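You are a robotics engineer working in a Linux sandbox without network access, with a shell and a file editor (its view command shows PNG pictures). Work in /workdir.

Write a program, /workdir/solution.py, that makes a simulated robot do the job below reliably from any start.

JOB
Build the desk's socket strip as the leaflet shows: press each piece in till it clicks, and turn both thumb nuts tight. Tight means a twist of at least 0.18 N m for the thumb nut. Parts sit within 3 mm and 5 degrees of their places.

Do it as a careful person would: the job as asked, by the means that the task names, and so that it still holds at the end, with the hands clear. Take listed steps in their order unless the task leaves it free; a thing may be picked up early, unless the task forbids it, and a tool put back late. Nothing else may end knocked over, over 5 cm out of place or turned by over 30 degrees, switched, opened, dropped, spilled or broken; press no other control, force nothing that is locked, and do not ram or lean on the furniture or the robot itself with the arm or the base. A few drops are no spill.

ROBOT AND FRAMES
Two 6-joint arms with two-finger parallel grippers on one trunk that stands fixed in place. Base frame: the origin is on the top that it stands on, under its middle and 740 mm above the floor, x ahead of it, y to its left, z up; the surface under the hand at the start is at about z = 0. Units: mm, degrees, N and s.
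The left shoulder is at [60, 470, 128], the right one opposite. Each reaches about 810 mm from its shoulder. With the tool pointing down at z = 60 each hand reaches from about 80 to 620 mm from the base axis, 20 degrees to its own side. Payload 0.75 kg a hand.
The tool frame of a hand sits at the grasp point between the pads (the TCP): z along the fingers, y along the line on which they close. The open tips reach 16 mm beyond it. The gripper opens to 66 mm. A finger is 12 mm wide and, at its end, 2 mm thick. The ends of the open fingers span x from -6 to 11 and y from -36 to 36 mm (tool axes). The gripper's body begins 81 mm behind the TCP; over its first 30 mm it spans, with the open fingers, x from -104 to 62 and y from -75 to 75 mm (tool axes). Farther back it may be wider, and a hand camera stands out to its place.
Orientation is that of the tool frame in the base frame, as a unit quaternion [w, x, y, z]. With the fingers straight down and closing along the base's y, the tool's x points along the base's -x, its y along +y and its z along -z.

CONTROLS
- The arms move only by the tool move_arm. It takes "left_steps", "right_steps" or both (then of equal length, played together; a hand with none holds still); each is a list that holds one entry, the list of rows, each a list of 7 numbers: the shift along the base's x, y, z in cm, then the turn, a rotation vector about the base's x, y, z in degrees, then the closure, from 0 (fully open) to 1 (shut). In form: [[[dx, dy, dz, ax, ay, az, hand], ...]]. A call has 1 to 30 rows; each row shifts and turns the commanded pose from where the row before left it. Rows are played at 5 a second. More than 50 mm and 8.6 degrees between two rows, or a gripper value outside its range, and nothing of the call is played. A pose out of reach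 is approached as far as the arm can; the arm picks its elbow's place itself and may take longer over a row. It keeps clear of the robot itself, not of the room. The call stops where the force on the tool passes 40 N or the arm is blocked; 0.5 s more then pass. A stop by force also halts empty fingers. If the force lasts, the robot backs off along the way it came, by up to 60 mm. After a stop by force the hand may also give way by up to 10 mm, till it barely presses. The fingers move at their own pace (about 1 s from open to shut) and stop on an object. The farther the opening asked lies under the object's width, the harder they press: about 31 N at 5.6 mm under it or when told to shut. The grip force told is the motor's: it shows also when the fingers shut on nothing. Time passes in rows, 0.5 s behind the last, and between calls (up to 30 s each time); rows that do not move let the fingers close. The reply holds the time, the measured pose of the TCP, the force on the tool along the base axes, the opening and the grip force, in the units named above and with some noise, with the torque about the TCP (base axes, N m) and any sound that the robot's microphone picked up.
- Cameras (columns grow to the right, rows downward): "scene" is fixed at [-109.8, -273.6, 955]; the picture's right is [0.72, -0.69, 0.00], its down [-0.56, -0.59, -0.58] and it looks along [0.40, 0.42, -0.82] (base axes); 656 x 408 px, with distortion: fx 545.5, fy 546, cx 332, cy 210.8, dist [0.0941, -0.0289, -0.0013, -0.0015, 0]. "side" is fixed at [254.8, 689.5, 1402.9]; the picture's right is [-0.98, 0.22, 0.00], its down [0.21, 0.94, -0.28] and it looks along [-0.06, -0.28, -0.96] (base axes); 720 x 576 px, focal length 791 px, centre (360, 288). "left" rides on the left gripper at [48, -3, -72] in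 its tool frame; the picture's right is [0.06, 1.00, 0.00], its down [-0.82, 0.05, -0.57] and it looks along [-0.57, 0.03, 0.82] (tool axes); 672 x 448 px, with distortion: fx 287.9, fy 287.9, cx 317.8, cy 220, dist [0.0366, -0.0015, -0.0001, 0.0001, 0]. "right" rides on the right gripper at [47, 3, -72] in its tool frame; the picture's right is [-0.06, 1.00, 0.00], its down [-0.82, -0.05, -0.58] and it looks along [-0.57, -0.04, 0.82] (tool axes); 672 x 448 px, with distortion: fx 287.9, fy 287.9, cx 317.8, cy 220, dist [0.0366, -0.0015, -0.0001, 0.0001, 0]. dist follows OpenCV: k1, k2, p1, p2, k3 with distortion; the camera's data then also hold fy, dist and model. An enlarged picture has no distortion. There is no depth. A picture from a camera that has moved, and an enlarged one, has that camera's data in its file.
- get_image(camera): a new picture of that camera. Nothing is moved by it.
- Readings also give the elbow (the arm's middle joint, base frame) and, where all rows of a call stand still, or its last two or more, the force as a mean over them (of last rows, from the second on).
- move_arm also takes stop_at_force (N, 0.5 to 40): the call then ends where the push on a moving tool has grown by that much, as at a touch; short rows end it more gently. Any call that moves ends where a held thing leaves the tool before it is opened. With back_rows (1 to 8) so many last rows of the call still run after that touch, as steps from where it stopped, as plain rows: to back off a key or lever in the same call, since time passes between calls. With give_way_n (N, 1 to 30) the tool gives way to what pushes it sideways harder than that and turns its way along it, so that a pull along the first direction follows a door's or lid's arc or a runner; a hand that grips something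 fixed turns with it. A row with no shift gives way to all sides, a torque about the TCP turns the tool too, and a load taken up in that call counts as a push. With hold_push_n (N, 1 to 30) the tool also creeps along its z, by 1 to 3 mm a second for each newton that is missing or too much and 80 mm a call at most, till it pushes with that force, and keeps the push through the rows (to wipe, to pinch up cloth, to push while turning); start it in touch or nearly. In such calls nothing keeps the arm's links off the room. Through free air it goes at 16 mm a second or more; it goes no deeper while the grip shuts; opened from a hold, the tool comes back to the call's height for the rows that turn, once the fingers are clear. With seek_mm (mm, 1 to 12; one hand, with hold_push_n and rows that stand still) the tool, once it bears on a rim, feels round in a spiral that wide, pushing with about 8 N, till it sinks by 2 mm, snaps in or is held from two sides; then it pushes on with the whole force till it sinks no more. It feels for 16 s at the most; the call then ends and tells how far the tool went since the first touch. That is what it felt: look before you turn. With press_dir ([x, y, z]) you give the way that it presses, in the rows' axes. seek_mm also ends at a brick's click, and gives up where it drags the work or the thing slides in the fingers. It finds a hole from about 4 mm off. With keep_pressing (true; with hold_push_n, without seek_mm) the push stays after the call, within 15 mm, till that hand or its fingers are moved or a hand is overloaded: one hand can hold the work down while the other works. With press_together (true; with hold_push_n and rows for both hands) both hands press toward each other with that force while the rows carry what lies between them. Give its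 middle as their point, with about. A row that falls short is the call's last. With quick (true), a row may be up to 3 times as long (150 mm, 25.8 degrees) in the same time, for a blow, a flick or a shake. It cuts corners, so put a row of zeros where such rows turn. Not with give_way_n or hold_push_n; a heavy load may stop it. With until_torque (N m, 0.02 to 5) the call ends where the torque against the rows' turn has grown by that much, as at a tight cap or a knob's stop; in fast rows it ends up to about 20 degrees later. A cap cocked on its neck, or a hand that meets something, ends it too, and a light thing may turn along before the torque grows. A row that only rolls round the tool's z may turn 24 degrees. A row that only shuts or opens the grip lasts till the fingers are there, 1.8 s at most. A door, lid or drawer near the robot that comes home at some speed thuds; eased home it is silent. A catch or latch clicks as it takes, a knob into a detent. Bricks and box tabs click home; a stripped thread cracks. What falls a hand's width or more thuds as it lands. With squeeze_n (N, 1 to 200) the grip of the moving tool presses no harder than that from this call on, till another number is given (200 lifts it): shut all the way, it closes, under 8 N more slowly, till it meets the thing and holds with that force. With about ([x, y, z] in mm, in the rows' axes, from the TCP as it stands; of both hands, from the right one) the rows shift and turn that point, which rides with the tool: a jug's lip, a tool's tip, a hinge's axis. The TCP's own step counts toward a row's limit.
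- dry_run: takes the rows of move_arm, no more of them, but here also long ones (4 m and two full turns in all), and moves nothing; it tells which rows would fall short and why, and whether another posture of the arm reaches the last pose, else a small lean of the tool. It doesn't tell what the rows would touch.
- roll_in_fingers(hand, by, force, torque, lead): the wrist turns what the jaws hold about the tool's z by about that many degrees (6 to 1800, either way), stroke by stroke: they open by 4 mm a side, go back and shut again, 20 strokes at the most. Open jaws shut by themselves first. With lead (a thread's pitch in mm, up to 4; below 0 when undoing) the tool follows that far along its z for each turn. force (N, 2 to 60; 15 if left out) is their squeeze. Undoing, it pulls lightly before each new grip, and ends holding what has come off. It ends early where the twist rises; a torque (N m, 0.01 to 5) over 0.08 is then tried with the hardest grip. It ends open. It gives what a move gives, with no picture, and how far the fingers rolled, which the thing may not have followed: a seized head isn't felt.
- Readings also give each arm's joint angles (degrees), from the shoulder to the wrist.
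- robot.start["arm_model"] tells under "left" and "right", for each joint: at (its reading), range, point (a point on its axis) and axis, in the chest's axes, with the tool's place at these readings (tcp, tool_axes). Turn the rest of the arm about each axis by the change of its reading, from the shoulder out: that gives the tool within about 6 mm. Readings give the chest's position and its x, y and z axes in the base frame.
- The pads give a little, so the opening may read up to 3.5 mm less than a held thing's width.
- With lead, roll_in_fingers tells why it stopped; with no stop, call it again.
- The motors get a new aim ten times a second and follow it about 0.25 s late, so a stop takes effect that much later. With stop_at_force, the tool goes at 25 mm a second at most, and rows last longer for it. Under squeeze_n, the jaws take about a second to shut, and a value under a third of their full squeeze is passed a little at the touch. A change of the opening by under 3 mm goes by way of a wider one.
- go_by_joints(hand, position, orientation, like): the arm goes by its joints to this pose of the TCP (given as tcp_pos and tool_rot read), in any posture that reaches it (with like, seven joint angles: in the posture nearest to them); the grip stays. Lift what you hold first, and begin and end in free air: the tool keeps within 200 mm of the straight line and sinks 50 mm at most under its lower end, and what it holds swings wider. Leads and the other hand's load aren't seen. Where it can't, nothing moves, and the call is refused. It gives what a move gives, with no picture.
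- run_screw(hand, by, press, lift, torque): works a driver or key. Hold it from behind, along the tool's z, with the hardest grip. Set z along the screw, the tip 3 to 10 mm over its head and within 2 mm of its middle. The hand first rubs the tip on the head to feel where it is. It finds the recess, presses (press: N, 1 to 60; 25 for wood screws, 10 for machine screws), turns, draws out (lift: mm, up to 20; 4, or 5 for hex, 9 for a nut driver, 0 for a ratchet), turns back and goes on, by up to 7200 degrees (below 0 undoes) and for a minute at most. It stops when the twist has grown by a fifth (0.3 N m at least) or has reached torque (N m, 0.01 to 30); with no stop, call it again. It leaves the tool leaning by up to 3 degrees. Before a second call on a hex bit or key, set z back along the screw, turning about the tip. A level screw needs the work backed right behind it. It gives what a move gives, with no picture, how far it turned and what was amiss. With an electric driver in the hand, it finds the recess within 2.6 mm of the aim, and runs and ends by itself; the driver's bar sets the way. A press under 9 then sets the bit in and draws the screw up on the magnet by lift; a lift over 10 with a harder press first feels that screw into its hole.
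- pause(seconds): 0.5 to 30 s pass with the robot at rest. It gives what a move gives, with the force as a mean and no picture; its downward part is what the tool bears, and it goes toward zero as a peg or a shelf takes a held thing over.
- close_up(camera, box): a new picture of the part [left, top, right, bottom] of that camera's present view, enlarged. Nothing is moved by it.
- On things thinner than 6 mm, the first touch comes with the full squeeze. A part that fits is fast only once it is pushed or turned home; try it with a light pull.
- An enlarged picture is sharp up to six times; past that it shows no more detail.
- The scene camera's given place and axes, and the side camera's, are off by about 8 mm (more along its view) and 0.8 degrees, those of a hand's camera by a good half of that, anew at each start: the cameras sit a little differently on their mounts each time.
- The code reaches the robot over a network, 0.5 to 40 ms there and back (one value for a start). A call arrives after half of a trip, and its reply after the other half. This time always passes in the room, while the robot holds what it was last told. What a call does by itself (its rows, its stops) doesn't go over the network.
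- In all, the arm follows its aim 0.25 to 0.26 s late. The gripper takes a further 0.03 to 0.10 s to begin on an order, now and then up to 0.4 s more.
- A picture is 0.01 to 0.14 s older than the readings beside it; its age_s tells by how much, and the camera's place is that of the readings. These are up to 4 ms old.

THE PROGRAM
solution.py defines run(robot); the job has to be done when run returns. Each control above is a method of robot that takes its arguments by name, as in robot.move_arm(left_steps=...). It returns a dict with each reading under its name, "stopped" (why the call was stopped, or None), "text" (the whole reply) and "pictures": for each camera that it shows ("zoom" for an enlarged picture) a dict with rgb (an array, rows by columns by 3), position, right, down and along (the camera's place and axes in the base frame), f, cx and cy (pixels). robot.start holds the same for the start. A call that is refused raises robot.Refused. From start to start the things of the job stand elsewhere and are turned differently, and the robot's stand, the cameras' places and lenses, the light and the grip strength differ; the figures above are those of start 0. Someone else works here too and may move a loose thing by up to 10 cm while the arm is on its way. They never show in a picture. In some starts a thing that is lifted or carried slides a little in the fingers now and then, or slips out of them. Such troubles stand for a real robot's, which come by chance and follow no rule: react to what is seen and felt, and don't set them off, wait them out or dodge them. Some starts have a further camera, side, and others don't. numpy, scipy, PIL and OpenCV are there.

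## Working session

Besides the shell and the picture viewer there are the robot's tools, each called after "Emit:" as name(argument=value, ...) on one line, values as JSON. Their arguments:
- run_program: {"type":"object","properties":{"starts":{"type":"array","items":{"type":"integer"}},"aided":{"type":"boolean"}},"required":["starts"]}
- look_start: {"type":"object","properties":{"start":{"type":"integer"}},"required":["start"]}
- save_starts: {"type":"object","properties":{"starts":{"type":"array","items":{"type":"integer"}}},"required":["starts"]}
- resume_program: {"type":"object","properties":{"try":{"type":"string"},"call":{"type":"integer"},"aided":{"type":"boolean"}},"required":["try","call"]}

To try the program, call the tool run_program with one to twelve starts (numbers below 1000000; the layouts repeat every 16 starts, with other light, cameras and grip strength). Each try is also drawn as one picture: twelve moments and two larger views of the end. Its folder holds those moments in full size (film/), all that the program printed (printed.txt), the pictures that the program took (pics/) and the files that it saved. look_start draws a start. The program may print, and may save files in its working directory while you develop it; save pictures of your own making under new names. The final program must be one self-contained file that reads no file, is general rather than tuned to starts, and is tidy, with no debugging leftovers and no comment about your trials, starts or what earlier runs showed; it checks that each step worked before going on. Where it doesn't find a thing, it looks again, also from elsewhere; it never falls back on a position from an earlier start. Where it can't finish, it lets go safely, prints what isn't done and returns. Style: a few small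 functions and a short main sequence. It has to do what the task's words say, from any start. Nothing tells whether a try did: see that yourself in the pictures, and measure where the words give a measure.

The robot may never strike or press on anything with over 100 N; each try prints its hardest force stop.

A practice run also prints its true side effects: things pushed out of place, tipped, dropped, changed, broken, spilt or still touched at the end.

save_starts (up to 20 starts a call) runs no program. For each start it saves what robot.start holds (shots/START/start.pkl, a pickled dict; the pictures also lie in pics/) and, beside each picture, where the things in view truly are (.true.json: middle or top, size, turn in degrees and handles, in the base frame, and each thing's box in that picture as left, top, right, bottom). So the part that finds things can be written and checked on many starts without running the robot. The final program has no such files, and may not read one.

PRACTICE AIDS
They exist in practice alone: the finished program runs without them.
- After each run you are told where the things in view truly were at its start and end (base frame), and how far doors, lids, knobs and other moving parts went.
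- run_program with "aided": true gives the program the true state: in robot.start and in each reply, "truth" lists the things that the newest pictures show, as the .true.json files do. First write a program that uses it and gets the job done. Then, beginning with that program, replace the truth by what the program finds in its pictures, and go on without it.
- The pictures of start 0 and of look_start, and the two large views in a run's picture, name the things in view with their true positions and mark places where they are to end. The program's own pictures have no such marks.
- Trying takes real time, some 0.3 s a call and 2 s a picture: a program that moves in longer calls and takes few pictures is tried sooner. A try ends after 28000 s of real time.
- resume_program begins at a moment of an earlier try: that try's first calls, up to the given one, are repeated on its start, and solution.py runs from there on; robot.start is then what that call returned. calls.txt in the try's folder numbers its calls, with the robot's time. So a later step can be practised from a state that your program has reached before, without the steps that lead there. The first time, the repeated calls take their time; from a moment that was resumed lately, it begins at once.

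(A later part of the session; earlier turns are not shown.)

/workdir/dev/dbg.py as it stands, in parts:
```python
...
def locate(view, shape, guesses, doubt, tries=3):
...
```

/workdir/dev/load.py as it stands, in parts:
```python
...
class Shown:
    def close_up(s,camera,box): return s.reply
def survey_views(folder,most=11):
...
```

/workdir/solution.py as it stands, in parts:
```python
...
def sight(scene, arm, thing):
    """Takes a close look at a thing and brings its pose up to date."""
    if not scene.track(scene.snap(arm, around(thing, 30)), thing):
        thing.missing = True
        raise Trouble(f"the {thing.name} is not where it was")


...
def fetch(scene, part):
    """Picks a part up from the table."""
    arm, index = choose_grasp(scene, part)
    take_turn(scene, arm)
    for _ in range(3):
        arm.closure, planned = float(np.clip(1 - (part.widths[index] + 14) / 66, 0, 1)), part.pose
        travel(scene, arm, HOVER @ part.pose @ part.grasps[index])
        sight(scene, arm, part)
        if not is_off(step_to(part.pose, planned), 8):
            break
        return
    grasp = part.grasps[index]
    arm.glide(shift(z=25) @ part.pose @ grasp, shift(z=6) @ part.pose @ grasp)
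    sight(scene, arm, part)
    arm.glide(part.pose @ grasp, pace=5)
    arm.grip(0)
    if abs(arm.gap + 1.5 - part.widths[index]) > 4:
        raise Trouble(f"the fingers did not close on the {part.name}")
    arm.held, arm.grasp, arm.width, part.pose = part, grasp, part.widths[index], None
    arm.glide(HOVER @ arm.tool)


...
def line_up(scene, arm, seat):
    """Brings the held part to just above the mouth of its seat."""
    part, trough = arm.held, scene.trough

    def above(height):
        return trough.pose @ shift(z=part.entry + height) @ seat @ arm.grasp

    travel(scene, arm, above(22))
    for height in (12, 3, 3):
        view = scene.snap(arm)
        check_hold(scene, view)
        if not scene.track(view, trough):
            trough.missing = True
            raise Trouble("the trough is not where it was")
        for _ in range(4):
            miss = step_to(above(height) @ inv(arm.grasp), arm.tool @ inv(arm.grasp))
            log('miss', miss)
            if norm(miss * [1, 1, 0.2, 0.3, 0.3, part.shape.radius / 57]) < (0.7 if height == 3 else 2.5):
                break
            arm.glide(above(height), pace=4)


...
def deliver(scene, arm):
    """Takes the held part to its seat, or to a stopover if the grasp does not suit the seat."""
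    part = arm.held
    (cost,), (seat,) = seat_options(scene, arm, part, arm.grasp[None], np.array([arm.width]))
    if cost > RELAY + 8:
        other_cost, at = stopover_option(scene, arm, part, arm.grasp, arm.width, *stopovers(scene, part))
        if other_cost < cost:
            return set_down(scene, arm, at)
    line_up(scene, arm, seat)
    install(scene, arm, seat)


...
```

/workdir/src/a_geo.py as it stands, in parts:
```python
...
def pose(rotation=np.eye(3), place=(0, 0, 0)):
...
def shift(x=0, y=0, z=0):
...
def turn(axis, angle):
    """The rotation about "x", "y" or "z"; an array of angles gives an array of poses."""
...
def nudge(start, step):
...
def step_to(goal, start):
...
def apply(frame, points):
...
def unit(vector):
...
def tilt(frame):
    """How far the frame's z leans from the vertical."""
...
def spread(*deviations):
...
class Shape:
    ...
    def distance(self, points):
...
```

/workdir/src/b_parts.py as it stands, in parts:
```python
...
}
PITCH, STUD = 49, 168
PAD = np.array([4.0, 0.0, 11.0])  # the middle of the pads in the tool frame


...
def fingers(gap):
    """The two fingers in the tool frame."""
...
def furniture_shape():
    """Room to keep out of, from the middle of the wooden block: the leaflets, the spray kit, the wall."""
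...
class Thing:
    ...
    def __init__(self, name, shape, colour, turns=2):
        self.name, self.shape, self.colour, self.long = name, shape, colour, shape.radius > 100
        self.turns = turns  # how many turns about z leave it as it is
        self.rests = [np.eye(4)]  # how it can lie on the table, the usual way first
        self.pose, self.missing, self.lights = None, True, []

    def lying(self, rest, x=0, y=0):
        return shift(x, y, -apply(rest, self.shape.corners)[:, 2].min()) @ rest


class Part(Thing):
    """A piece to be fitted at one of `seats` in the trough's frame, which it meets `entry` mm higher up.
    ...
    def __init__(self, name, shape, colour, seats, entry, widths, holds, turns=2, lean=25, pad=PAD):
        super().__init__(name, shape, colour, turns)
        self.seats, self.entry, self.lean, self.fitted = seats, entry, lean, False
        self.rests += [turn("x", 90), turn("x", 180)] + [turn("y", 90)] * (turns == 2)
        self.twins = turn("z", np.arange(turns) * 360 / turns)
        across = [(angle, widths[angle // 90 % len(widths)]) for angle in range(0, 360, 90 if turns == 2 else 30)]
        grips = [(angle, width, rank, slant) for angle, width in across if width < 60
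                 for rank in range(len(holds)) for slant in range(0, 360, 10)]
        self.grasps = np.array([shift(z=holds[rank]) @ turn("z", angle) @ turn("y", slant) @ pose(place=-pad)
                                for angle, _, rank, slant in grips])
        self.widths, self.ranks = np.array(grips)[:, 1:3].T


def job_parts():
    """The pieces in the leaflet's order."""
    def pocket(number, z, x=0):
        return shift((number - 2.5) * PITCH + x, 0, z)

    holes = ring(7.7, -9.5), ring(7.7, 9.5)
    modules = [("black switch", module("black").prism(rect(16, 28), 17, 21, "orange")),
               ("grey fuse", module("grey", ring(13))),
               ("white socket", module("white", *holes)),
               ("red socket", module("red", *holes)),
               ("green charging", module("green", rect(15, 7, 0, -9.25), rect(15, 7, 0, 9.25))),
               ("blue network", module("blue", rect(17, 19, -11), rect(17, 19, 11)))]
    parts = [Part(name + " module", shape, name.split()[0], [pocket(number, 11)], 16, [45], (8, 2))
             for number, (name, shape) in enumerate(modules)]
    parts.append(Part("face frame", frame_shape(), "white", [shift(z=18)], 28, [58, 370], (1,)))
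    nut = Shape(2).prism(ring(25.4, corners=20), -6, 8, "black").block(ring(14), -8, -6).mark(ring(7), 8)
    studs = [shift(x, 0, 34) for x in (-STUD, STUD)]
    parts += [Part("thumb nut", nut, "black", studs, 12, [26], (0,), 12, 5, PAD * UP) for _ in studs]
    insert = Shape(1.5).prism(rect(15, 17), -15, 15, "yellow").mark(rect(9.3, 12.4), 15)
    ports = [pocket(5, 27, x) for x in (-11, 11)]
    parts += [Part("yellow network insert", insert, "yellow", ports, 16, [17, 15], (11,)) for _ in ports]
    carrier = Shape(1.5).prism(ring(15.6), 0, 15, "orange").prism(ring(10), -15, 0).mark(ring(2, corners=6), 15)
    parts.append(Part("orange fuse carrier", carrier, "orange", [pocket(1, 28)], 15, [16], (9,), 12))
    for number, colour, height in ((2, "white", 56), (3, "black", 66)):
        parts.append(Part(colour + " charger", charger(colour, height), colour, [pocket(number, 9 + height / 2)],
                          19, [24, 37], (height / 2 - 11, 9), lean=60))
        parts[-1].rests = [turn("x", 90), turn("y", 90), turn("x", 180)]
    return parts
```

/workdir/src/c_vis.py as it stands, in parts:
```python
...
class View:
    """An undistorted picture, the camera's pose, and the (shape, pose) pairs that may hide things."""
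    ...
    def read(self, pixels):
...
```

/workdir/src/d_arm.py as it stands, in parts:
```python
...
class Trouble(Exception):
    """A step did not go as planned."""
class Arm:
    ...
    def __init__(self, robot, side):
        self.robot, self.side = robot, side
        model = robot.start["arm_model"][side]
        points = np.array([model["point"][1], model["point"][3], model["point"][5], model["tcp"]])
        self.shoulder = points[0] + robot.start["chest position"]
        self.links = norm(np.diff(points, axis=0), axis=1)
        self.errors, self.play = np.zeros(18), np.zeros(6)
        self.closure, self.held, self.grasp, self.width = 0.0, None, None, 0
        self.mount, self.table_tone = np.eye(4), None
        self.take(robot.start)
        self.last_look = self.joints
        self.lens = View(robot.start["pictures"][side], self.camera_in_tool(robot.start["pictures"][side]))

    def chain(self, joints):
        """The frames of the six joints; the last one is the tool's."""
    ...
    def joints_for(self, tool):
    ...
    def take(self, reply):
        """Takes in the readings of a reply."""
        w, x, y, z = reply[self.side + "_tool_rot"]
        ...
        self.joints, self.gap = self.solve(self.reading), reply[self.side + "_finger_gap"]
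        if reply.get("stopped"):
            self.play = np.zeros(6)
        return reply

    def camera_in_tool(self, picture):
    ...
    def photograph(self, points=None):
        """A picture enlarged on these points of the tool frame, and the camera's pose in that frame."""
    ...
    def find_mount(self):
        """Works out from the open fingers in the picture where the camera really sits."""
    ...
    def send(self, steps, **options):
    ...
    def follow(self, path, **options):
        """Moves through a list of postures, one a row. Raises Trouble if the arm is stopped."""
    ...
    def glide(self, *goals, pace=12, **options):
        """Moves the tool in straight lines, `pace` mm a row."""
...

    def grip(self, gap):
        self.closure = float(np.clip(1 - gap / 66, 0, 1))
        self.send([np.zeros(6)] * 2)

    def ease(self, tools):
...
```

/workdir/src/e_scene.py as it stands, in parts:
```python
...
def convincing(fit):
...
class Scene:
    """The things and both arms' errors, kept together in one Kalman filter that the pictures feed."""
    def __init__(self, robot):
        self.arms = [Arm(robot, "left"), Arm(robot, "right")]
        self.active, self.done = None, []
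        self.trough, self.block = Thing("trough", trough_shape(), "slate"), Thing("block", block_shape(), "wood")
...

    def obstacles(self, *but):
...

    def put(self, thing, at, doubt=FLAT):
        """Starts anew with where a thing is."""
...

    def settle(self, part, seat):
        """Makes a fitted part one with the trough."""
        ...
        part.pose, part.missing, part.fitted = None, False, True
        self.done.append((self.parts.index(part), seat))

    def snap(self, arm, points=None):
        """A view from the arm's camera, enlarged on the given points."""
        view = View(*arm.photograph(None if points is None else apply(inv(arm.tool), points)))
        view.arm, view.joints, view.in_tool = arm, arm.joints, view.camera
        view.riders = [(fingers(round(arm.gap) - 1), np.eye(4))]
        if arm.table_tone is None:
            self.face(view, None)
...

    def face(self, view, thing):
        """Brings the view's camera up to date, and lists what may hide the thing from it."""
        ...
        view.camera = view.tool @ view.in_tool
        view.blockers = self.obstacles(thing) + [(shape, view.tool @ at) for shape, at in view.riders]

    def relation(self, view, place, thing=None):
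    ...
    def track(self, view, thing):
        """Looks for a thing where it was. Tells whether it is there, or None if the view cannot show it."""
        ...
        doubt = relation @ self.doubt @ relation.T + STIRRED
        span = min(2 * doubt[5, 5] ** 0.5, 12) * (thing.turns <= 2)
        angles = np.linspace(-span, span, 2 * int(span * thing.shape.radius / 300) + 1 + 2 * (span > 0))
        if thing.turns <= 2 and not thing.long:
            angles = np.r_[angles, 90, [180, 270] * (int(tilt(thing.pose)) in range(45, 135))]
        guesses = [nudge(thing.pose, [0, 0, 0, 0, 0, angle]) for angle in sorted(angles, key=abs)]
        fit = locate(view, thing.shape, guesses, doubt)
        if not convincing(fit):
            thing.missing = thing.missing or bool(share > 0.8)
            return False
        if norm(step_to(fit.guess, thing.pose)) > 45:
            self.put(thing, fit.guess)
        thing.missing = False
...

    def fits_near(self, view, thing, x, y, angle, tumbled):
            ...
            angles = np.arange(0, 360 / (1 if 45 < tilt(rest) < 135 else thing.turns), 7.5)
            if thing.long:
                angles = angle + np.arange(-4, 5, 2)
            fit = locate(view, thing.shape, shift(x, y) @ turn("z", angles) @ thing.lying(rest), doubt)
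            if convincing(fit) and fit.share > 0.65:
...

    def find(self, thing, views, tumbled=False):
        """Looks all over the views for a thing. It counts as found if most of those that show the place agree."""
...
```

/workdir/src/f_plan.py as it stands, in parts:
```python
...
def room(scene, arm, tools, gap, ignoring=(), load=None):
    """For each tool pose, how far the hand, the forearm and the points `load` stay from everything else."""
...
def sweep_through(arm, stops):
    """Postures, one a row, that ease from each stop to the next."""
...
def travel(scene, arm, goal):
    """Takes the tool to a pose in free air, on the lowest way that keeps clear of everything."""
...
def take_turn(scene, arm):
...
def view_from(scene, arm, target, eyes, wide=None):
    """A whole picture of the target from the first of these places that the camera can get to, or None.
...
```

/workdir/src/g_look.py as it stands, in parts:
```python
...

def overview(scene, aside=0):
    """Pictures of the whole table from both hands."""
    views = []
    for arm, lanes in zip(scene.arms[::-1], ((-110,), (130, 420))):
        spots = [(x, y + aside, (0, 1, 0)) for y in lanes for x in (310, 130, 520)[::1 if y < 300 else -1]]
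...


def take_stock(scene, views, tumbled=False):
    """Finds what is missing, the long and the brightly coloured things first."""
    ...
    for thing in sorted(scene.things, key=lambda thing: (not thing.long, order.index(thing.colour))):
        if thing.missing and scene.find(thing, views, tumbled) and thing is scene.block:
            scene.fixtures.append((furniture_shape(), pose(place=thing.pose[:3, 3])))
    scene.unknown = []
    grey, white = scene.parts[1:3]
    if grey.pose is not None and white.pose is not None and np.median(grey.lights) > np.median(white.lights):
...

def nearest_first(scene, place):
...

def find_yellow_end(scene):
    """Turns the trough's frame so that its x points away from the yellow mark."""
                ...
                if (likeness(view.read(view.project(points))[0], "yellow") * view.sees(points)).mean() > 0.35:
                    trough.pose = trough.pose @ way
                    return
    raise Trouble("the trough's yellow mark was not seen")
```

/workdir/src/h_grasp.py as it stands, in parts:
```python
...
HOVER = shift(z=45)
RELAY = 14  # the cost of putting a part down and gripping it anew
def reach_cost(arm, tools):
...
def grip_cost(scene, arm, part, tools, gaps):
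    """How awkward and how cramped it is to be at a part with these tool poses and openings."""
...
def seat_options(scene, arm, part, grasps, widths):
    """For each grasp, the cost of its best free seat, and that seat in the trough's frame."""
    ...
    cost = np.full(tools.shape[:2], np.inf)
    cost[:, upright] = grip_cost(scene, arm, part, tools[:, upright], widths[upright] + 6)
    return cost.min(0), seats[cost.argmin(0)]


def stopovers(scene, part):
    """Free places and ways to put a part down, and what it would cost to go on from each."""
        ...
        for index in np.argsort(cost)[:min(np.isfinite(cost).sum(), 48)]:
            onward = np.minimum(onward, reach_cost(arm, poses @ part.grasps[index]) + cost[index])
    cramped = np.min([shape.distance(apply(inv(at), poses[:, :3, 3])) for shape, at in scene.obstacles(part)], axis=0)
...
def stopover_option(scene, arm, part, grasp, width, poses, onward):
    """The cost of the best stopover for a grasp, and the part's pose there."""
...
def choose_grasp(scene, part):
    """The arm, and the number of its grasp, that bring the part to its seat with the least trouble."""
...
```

View /workdir/v/a.png

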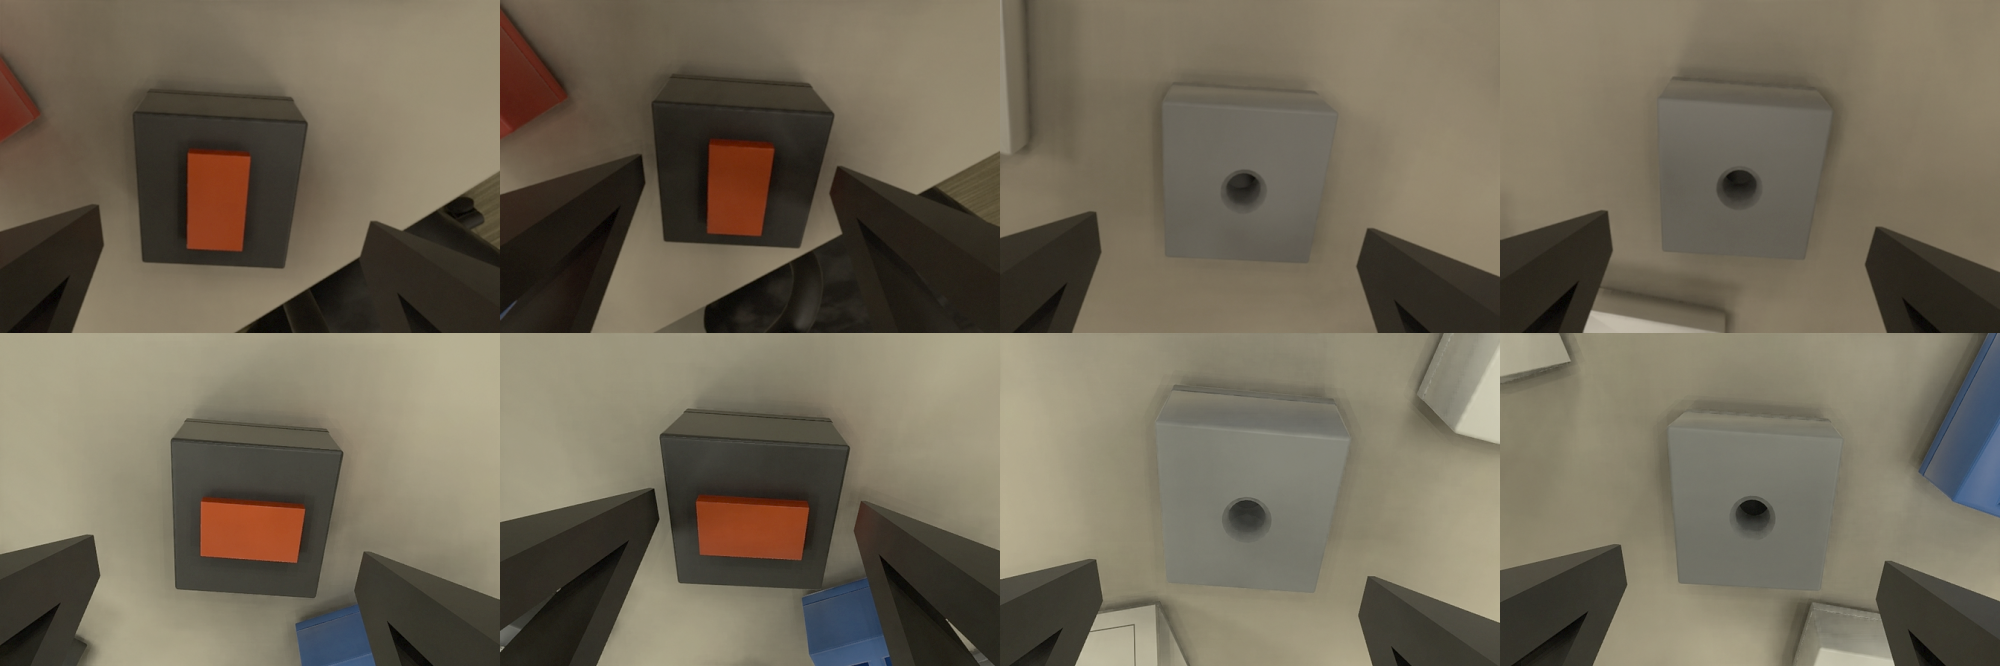

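```bash
cd /workdir; cp -r src dev/src_v1; python3 - <<'E'
import re
def sub(f,a,b,n=1):
    s=open(f).read(); assert s.count(a)>=1,(f,a); open(f,'w').write(s.replace(a,b) if n==0 else s.replace(a,b,n))
f='src/b_parts.py'
sub(f,'''        self.pose, self.missing, self.lights = None, True, []

    def lying(self, rest, x=0, y=0):
        return shift(x, y, -apply(rest, self.shape.corners)[:, 2].min()) @ rest
''','''        self.pose, self.missing, self.dropped, self.lights = None, True, False, []

    def lying(self, rest, x=0, y=0):
        return shift(x, y, -apply(rest, self.shape.corners)[:, 2].min()) @ rest

    def lookalikes(self):
        """The turns after which it looks much the same, beginning with none."""
        turns = [np.eye(4)] + [turn("z", 90)] * (self.turns == 2 and not self.long)
        return turns + [turn("x", 180) @ each for each in turns if self.dropped and not self.long]
''')
sub(f,"90 if turns == 2 else 30","90 if turns <= 4 else 30")
sub(f,'''    parts = [Part(name + " module", shape, name.split()[0], [pocket(number, 11)], 16, [45], (8, 2))
             for number, (name, shape) in enumerate(modules)]''','''    parts = [Part(name + " module", shape, name.split()[0], [pocket(number, 11)], 16, [45], (8, 2), 4 if "fuse" in name else 2)
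             for number, (name, shape) in enumerate(modules)]''')
f='src/d_arm.py'
sub(f,'''        self.closure, self.held, self.grasp, self.width = 0.0, None, None, 0
        self.mount, self.table_tone = np.eye(4), None
''','''        self.closure, self.held, self.grasp, self.width, self.pickup, self.misses = 0.0, None, None, 0, None, 0
        self.mount, self.table_tone, self.clicked = np.eye(4), None, False
''')
sub(f,'''self.camera_in_tool(robot.start["pictures"][side]))
''','''self.camera_in_tool(robot.start["pictures"][side]))
        self.mounted = self.find_mount()
''')
sub(f,'''        if reply.get("stopped"):
            self.play''','''        self.clicked = self.clicked or any(sound in str(reply.get("heard")) for sound in ("snap", "click"))
        if reply.get("stopped"):
            self.play''')
sub(f,'''    def grip(self, gap):
        self.closure = float(np.clip(1 - gap / 66, 0, 1))
        self.send([np.zeros(6)] * 2)
''','''    def grip(self, gap, wait=True):
        self.closure = float(np.clip(1 - gap / 66, 0, 1))
        if wait:
            self.send([np.zeros(6)] * 2)

    def press(self, force, **options):
        self.send([np.zeros(6)] * 10, hold_push_n=force, press_dir=[0, 0, -1], **options)
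''')
f='src/e_scene.py'
sub(f,"self.active, self.done = None, []","self.active, self.surveys, self.oriented = None, 0, False")
sub(f,"        self.done.append((self.parts.index(part), seat))\n","")
sub(f,'''        view = View(*arm.photograph(None if points is None else apply(inv(arm.tool), points)))
        view.arm, view.joints, view.in_tool = arm, arm.joints, view.camera
        view.riders = [(fingers(round(arm.gap) - 1), np.eye(4))]
''','''        arm.mounted = arm.mounted or arm.gap > 65 and arm.find_mount()
        view = View(*arm.photograph(None if points is None else apply(inv(arm.tool), points)))
        view.arm, view.joints, view.in_tool, view.gap = arm, arm.joints, view.camera, round(arm.gap) - 1
''')
sub(f,'''        view.blockers = self.obstacles(thing) + [(shape, view.tool @ at) for shape, at in view.riders]
''','''        view.blockers = self.obstacles(thing) + [(fingers(view.gap), view.tool)]
        if arm.held not in (None, thing):
            view.blockers.append((arm.held.shape, view.tool @ inv(arm.grasp)))
''')
sub(f,'''        span = min(2 * doubt[5, 5] ** 0.5, 12) * (thing.turns <= 2)
        angles = np.linspace(-span, span, 2 * int(span * thing.shape.radius / 300) + 1 + 2 * (span > 0))
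        if thing.turns <= 2 and not thing.long:
            angles = np.r_[angles, 90, [180, 270] * (int(tilt(thing.pose)) in range(45, 135))]
        guesses = [nudge(thing.pose, [0, 0, 0, 0, 0, angle]) for angle in sorted(angles, key=abs)]
        fit = locate(view, thing.shape, guesses, doubt)
        if not convincing(fit):
            thing.missing = thing.missing or bool(share > 0.8)
            return False
        if norm(step_to(fit.guess, thing.pose)) > 45:
''','''        span = min(2 * doubt[5, 5] ** 0.5, 12) * (thing.turns <= 4 or 20 < tilt(thing.pose) < 160)
        angles = np.linspace(-span, span, 2 * int(span * thing.shape.radius / 300) + 1 + 2 * (span > 0))
        guesses = np.array([nudge(thing.pose, [0, 0, 0, 0, 0, angle]) for angle in sorted(angles, key=abs)])
        fits = [locate(view, thing.shape, guesses @ each, doubt) for each in thing.lookalikes()]
        fit = max(filter(convincing, fits), key=lambda fit: fit.merit + 0.4 * (fit is fits[0]), default=None)
        if not fit:
            thing.missing = thing.missing or bool(share > 0.8)
            return False
        if fit is not fits[0]:
''')
sub(f,'''            if thing.long:
                angles = angle + np.arange(-4, 5, 2)
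''','''            if thing.long:
                angles = angle + np.arange(-4, 5, 2)
''')
f='src/g_look.py'
sub(f,'''def overview(scene, aside=0):
    """Pictures of the whole table from both hands."""
    views = []
''','''def overview(scene):
    """Pictures of the whole table from both hands, each time from somewhat other places."""
    views, aside = [], (0, 50, -50)[scene.surveys % 3]
    scene.surveys += 1
''')
sub(f,'''def take_stock(scene, views, tumbled=False):''','''def take_stock(scene, views):''')
sub(f,'''        if thing.missing and scene.find(thing, views, tumbled) and thing is scene.block:
            scene.fixtures.append((furniture_shape(), pose(place=thing.pose[:3, 3])))
    scene.unknown = []
''','''        if thing.missing and scene.find(thing, views, scene.surveys > 1) and thing is scene.block and scene.unknown:
            scene.fixtures.append((furniture_shape(), pose(place=thing.pose[:3, 3])))
            scene.unknown = []
''')
sub(f,'''def find_yellow_end(scene):''','''def search(scene, thing):
    """Looks for a thing: around where it was last, and failing that all over the table."""
    if thing.pose is not None:
        place, views = thing.pose[:3, 3] * [1, 1, 0], []
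        for bearing in (0, 120, 240):
            eyes = [place + apply(turn("z", bearing + off), [out, 0, 270])[0] for out in (130, 60) for off in (0, 40, -40)]
            views.append(next(filter(None, (view_from(scene, arm, place, eyes) for arm in nearest_first(scene, place))), None))
        if scene.find(thing, [view for view in views if view], True):
            return
    take_stock(scene, overview(scene))
    if thing.missing:
        raise Trouble(f"the {thing.name} was not found")


def find_yellow_end(scene):''')
sub(f,'''                    trough.pose = trough.pose @ way
''','''                    trough.pose, scene.oriented = trough.pose @ way, True
''')
f='src/h_grasp.py'
sub(f,'''onward = np.minimum(onward, reach_cost(arm, poses @ part.grasps[index]) + cost[index])''',
'''tools = poses @ part.grasps[index]
            better = reach_cost(arm, tools) + cost[index] < onward - 1
            taken = grip_cost(scene, arm, part, tools[better], part.widths[index] + 14) + cost[index]
            onward[better] = np.minimum(onward[better], taken)''')
sub(f,'''tools[:, upright], widths[upright] + 6)
''','''tools[:, upright], widths[upright] + 6)
    cost += ((180 - tilt(tools)) / 35) ** 2
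''')
E
cat > src/i_work.py <<'E'


# ---------------------------------------------------------------- handling the parts

def sight(scene, view, thing):
    """Brings up to date where a thing is that has to be in this view."""
    if not scene.track(view, thing):
        thing.missing = True
        raise Trouble(f"the {thing.name} is not where it was")


def rise(arm):
    if arm.tool[2, 3] < 120:
        arm.glide(HOVER @ arm.tool)


def fetch(scene, part):
    """Picks a part up, unless a close look at it calls for a new plan."""
    arm, index = choose_grasp(scene, part)
    grasp, width = part.grasps[index], part.widths[index]
    take_turn(scene, arm)
    arm.grip(width + 14, wait=False)
    travel(scene, arm, HOVER @ part.pose @ grasp)
    for heights in ((25, 6), (3, 0)):
        planned, outline = part.pose, part.shape.corners + 30 * unit(part.shape.corners)
        view = scene.snap(arm, None if heights[1] else apply(planned, outline))
        sight(scene, view, part)
        for other in scene.neighbours(part) if heights[1] else ():
            scene.track(view, other)
        miss = step_to(part.pose, planned)
        if norm(miss[:3]) > 8 or norm(miss[3:]) > 16 or room(scene, arm, part.pose[None] @ grasp, arm.gap, [part]) < -1:
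            return None if heights[1] else rise(arm)
        arm.glide(*[shift(z=height) @ part.pose @ grasp for height in heights])
    arm.grip(0)
    part.ranks[index] += 0.5
    if abs(arm.gap + 1.5 - width) > 4:
        raise Trouble(f"the fingers did not close on the {part.name}")
    arm.held, arm.grasp, arm.width, arm.pickup, arm.misses, part.pose = part, grasp, width, arm.tool, 0, None
    rise(arm)


def check_hold(scene, arm):
    """Measures how the part sits in the fingers. Gives the view that was used."""
    part, view = arm.held, scene.snap(arm)
    scene.face(view, part)
    axes = np.kron(np.eye(2), view.tool[:3, :3])
    for slide, angles in ((3, (0, -6, 6)), (8, range(-48, 49, 6))):
        slid = view.tool @ pose(place=PAD) @ turn("y", angles) @ pose(place=-PAD) @ inv(arm.grasp)
        fit = locate(view, part.shape, slid, axes @ spread(slide, 0.6, slide, 1, 3, 1) @ axes.T)
        if convincing(fit) and arm.gap > arm.width - 6:
            arm.grasp = inv(fit.pose) @ view.tool
            return view
    arm.misses += 1
    raise Trouble(f"the {part.name} does not sit in the fingers as it should")


def let_go(scene, arm):
    part = arm.held
    scene.put(part, arm.tool @ inv(arm.grasp), spread(2, 2, 2, 2, 2, 2))
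    arm.held = None
    arm.grip(arm.width + 8)
    rise(arm)


def set_down(scene, arm, at):
    part = arm.held
    travel(scene, arm, shift(z=25) @ at @ arm.grasp)
    check_hold(scene, arm)
    arm.glide(shift(z=5) @ at @ arm.grasp, shift(z=-1.5) @ at @ arm.grasp, pace=6)
    let_go(scene, arm)
    scene.put(part, at, spread(2, 2, 0.2, 0.1, 0.1, 2))


def put_back(scene, arm):
    """Lowers the held part to where it was taken from, however it sits in the fingers."""
    part = arm.held
    travel(scene, arm, HOVER @ arm.pickup)
    arm.glide(shift(z=18) @ arm.pickup)
    arm.press(3)
    let_go(scene, arm)
    part.missing = part.dropped = True


def deliver(scene, arm):
    """Takes the held part to its seat, or to a stopover if the grasp does not suit the seat."""
    part = arm.held
    take_turn(scene, arm)
    if arm.misses < 3:
        check_hold(scene, arm)
        (cost,), (seat,) = seat_options(scene, arm, part, arm.grasp[None], np.array([arm.width]))
        if cost > RELAY + 8:
            other_cost, at = stopover_option(scene, arm, part, arm.grasp, arm.width, *stopovers(scene, part))
            if other_cost < cost:
                return set_down(scene, arm, at)
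        if np.isfinite(cost):
            return install(scene, arm, seat)
    put_back(scene, arm)


# ---------------------------------------------------------------- fitting the parts

def line_up(scene, arm, seat):
    """Brings the held part to just above the mouth of its seat."""
    part, trough = arm.held, scene.trough

    def above(height):
        return trough.pose @ shift(z=part.entry + height) @ seat

    travel(scene, arm, above(22) @ arm.grasp)
    for height in (12, 3, 3):
        sight(scene, check_hold(scene, arm), trough)
        if 180 - tilt(seat @ arm.grasp) > part.lean + 5:
            raise Trouble(f"the {part.name} has slid in the fingers")
        for _ in range(4):
            miss = step_to(above(height), arm.tool @ inv(arm.grasp))
            if norm(miss * [1, 1, 0.2, 0.3, 0.3, part.shape.radius / 57]) < (0.7 if height == 3 else 2.5):
                break
            arm.glide(above(height) @ arm.grasp, pace=4)


def press_in(scene, arm, seat):
    """Presses the held part into its seat and checks that it has gone in."""
    part, arm.clicked = arm.held, False
    arm.glide(scene.trough.pose @ shift(z=part.entry - 3) @ seat @ arm.grasp, pace=3)
    arm.press(15 if part.clicks else 8, seek_mm=3)
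    if arm.clicked:
        return arm.press(12)
    scene.track(check_hold(scene, arm), scene.trough)
    if step_to(arm.tool @ inv(arm.grasp), scene.trough.pose @ seat)[2] > part.entry - 3:
        arm.misses += 1
        raise Trouble(f"the {part.name} did not go in")
    if part.clicks:
        arm.press(26)


def push_home(scene, arm, part, seat):
    """Pushes with the fingertips on top of a part that stands in its seat."""
    gap, top = part.widths[0] - 10, part.shape.pieces[0][:, 2].max()
    tools = scene.trough.pose @ seat @ shift(z=top + 10) @ turn("z", [0, 180]) @ turn("y", 180) @ shift(-PAD[0], 0, -16)
    tool = tools[reach_cost(arm, tools).argmin()]
    arm.grip(gap, wait=False)
    travel(scene, arm, shift(z=25) @ tool)
    arm.glide(tool)
    arm.press(28)
    rise(arm)


def tighten(scene, arm, seat):
    """Runs a nut down its stud, until it resists a twist right after the hand was centred on it anew."""
    upright = turn("z", step_to(arm.grasp, turn("y", 180))[5]) @ turn("y", 180) @ shift(z=-PAD[2])
    nut, arm.held = arm.held, None
    scene.put(nut, scene.trough.pose @ seat, spread(2, 2, 2, 2, 2, 2))
    for _ in range(12):
        reply = arm.take(arm.robot.roll_in_fingers(hand=arm.side, by=540, lead=0.8, torque=TWIST))
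        arm.grip(44)
        if "twist" in str(reply["stopped"]) and reply["fingers rolled"] < 60:
            return rise(arm)
        for height in (24, 5):
            goal = scene.trough.pose @ shift(z=height) @ seat @ upright
            if height > 5:
                arm.glide(shift(z=height - 5) @ arm.tool)
                arm.follow(sweep_through(arm, [arm.joints, arm.joints_for(goal)]))
                scene.track(scene.snap(arm), scene.trough)
            else:
                arm.glide(goal, pace=5)
    raise Trouble("the thumb nut does not get tight")


def sits(scene, arm, part, seat):
    """Tells from a picture whether a part is down in its seat."""
    view = scene.snap(arm)
    scene.track(view, scene.trough)
    scene.face(view, part)
    guesses = [scene.trough.pose @ shift(z=height) @ seat for height in range(0, part.entry, 4)]
    fit = locate(view, part.shape, guesses, spread(0.5, 0.5, 3, 1, 1, 1))
    if not convincing(fit):
        part.missing = part.dropped = True
        return False
    scene.put(part, fit.pose, spread(2, 2, 2, 2, 2, 2))
    return step_to(fit.pose, guesses[0])[2] < 2.5


def install(scene, arm, seat):
    part = arm.held
    line_up(scene, arm, seat)
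    press_in(scene, arm, seat)
    if part.name == "thumb nut":
        tighten(scene, arm, seat)
    else:
        let_go(scene, arm)
    if part.clicks and not arm.clicked:
        push_home(scene, arm, part, seat)
    if not (sits(scene, arm, part, seat) or part.clicks and arm.clicked):
        raise Trouble(f"the {part.name} is not down in its seat")
    scene.settle(part, seat)


# ---------------------------------------------------------------- the job

def recover(scene, arm):
    """After trouble: notes a lost part, lets go of anything gripped by mistake and lifts the hand."""
    arm.send([np.zeros(6)] * 2)
    if arm.held and arm.gap < arm.width - 6:
        part, arm.held = arm.held, None
        scene.put(part, part.lying(part.rests[0], *arm.tool[:2, 3]))
        part.missing = part.dropped = True
    if not arm.held and arm.closure == 1:
        arm.grip(arm.gap + 10)
    rise(arm)


def next_step(scene, part):
    holders = [arm for arm in scene.arms if arm.held]
    if scene.unknown or scene.trough.missing:
        search(scene, scene.block if scene.unknown else scene.trough)
    elif not scene.oriented:
        find_yellow_end(scene)
    elif holders:
        deliver(scene, holders[0])
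    elif part.missing:
        search(scene, part)
    else:
        fetch(scene, part)


def attempt(scene, action, *arguments):
    """Does an action, and gets the hand clear if it goes wrong. Tells whether it went well."""
    try:
        action(scene, *arguments)
        return True
    except (Trouble, scene.arms[0].robot.Refused) as trouble:
        print(f"Trouble: {trouble}.")
        if action is not recover and scene.active:
            attempt(scene, recover, scene.active)
        return False


def fit_part(scene, part):
    patience = 40
    while patience > 0 and not part.fitted:
        patience -= 1 if attempt(scene, next_step, part) else 3
    return part.fitted


def run(robot):
    scene = Scene(robot)
    finished = all(fit_part(scene, part) for part in scene.parts)
    for arm in scene.arms:
        if arm.held:
            attempt(scene, put_back, arm)
        attempt(scene, park, arm)
    left = ", ".join(part.name for part in scene.parts if not part.fitted)
    print("The socket strip is built." if finished else f"Not fitted: {left}.")
E
python3 - <<'E'
def sub(f,a,b,n=1):
    s=open(f).read(); assert s.count(a)>=1,(f,a); open(f,'w').write(s.replace(a,b,n))
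sub('/workdir/src/e_scene.py','''    def put(self, thing''','''    def neighbours(self, thing):
        return [other for other in self.things if other.pose is not None and other is not thing
                and other.shape.distance(apply(inv(other.pose), thing.pose[:3, 3])) < 70]

    def put(self, thing''')
sub('/workdir/src/b_parts.py','''        self.seats, self.entry, self.lean, self.fitted = seats, entry, lean, False
''','''        self.seats, self.entry, self.lean, self.fitted = seats, entry, lean, False
        self.clicks = name not in ("face frame", "thumb nut")
''')
sub('/workdir/src/b_parts.py','''self.widths, self.ranks = np.array(grips)[:, 1:3].T''','''self.widths, self.ranks = np.array(grips, float)[:, 1:3].T''')
sub('/workdir/src/b_parts.py','''PITCH, STUD = 49, 168
''','''PITCH, STUD = 49, 168
TWIST = 0.26  # N m asked for when a nut is tightened
''')
E
sed -i 's/^    def close_up(s,camera,box): return s.reply/    reply=None\n    def close_up(s,camera,box): return s.reply or dict(pictures=dict(zoom=s.start["pictures"][camera]))/' dev/load.py
(python3 dev/t17.py 0 2 3 4 5 6 7 > /tmp/p1.txt 2>&1 &  python3 dev/t17.py 8 9 10 11 12 13 14 > /tmp/p2.txt 2>&1; wait); cat /tmp/p1.txt /tmp/p2.txt
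```

```text
0 6s blam:L10>10c3 grem:L0>0c2 whim:L0>0c2 redm:L10>10c2 grem:L20>20c4 blum:L0>0c2 facf:L0>0c2 thun:R20>20(120,120,0)L0>0c2 thun:L10>10(120,120,0)L0>0c3 yeli:L0>0c1 yeli:L0>0c2 orac:L0>0c2 whic:R0>0(150,60,90)L40>50c8 blac:L50>40c8
2 5s blam:L0>0c3 grem:L0>0c2 whim:L10>10c3 redm:L20>20c4 grem:L0>0c2 blum:L0>0c2 facf:L0>0c2 thun:L0>0c2 thun:R0>0(150,-90,0)L0>0c4 yeli:L0>0c1 yeli:L10>10c2 orac:L0>0c2 whic:L0>0(420,240,90)L50>40c5 blac:R30>30(120,150,90)L50>40c8
3 5s blam:L0>0c2 grem:L20>20c4 whim:L10>10c2 redm:L0>0c2 grem:L10>10c2 blum:L0>0c2 facf:L0>0c2 thun:L0>0c2 thun:R10>10(360,30,0)L0>0c4 yeli:L0>0c1 yeli:R10>10c2 orac:L0>0c2 whic:R0>0(120,90,90)L40>50c8 blac:R0>0(120,90,90)L30>60c14
4 7s blam:L10>10c3 grem:L0>0c2 whim:L0>0c2 redm:L0>0c2 grem:L20>20c4 blum:L0>0c2 facf:L0>0c2 thun:L0>0c2 thun:R0>0(120,60,0)L0>0c4 yeli:L0>0c1 yeli:L0>0c1 orac:R10>10(120,90,0)L0>0c2 whic:L20>20(420,510,90)L50>40c5 blac:L0>0(360,150,90)L40>50c10
5 4s blam:L10>10c3 grem:L10>10c3 whim:L0>0c2 redm:L0>0c2 grem:L20>20c4 blum:L0>0c2 facf:L0>0c2 thun:R0>0c2 thun:R0>0(120,-30,0)L0>0c3 yeli:R20>20c4 yeli:R20>20c5 orac:L0>0c2 whic:L40>50c8 blac:R40>50c10
6 4s blam:L0>0c2 grem:L0>0c2 whim:L0>0c2 redm:L0>0c2 grem:L10>10c3 blum:L0>0c2 facf:L0>0c2 thun:R0>0c2 thun:R0>0(180,30,0)L0>0c3 yeli:R0>0c2 yeli:R0>0c2 orac:L10>10c3 whic:L0>0(420,120,90)L30>60c11 blac:L40>50c10
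7 2s blam:L0>0c2 grem:L10>10c3 whim:L0>0c2 redm:L20>20c4 grem:L0>0c2 blum:L0>0c2 facf:L0>0c2 thun:L0>0c2 thun:L0>0c3 yeli:R20>20c4 yeli:L10>10c2 orac:L0>0c2 whic:L0>0(420,210,90)L30>60c13 blac:L40>50c11
8 4s blam:L0>0c2 grem:L10>10c2 whim:L10>10c3 redm:L10>10c3 grem:L0>0c2 blum:L0>0c2 facf:L0>0c2 thun:R0>0c2 thun:L0>0c3 yeli:L0>0c2 yeli:L0>0c2 orac:R10>10(150,60,0)L0>0c2 whic:R0>0(150,60,90)L30>60c11 blac:L40>50c10
9 5s blam:L0>0c2 grem:L0>0c2 whim:L0>0c2 redm:L10>10c3 grem:L0>0c2 blum:L0>0c2 facf:L0>0c2 thun:L0>0c2 thun:R10>10(150,-90,0)R0>0c2 yeli:R10>10c2 yeli:R20>20c3 orac:R0>0(150,-30,0)L0>0c2 whic:R0>0(210,90,90)L30>60c11 blac:R40>50c11
10 8s blam:L0>0c2 grem:L0>0c2 whim:L0>0c2 redm:L0>0c2 grem:L0>0c2 blum:L20>20c4 facf:L0>0c2 thun:R0>0c2 thun:R0>0(120,-60,0)L0>0c3 yeli:R10>10(120,-60,0)L0>0c1 yeli:R0>0(120,-120,0)L10>10c2 orac:R10>10c3 whic:R20>20(390,0,90)L50>40c5 blac:R0>0(120,-180,90)L50>40c7
11 0s blam:L0>0c2 grem:L0>0c2 whim:L0>0c2 redm:L20>20c4 grem:L0>0c2 blum:L0>0c2 facf:L0>0c2 thun:R0>0c3 thun:L0>0c3 yeli:R10>10c2 yeli:R10>10c3 orac:L20>20c4 whic:L50>40c5 blac:L30>60c14
12 7s blam:L0>0c3 grem:L0>0c3 whim:L0>0c2 redm:L10>10c2 grem:L0>0c2 blum:L0>0c2 facf:L0>0c2 thun:L0>0c2 thun:R0>0(150,-30,0)L0>0c4 yeli:R10>10(150,60,0)L0>0c1 yeli:R0>0(150,-30,0)L0>0c2 orac:L0>0c2 whic:L30>60c13 blac:R10>10(180,0,90)L50>40c8
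13 5s blam:L0>0c3 grem:L0>0c2 whim:L0>0c2 redm:L0>0c2 grem:L0>0c2 blum:L0>0c2 facf:L0>0c2 thun:R0>0c2 thun:R0>0(120,-90,0)L0>0c5 yeli:L0>0c1 yeli:R10>10c2 orac:L0>0c2 whic:R40>50c12 blac:R40>50c11
14 10s blam:L0>0c2 grem:L0>0c2 whim:L0>0c2 redm:L10>10c2 grem:L0>0c2 blum:L0>0c2 facf:L0>0c2 thun:R0>0c2 thun:R10>10(120,-90,0)L0>0c3 yeli:R0>0(120,-90,0)L0>0c1 yeli:R0>0(120,-90,0)L0>0c1 orac:R40>40(180,180,0)L0>0c2 whic:L50>40c5 blac:R0>0(180,90,90)L30>60c14
```

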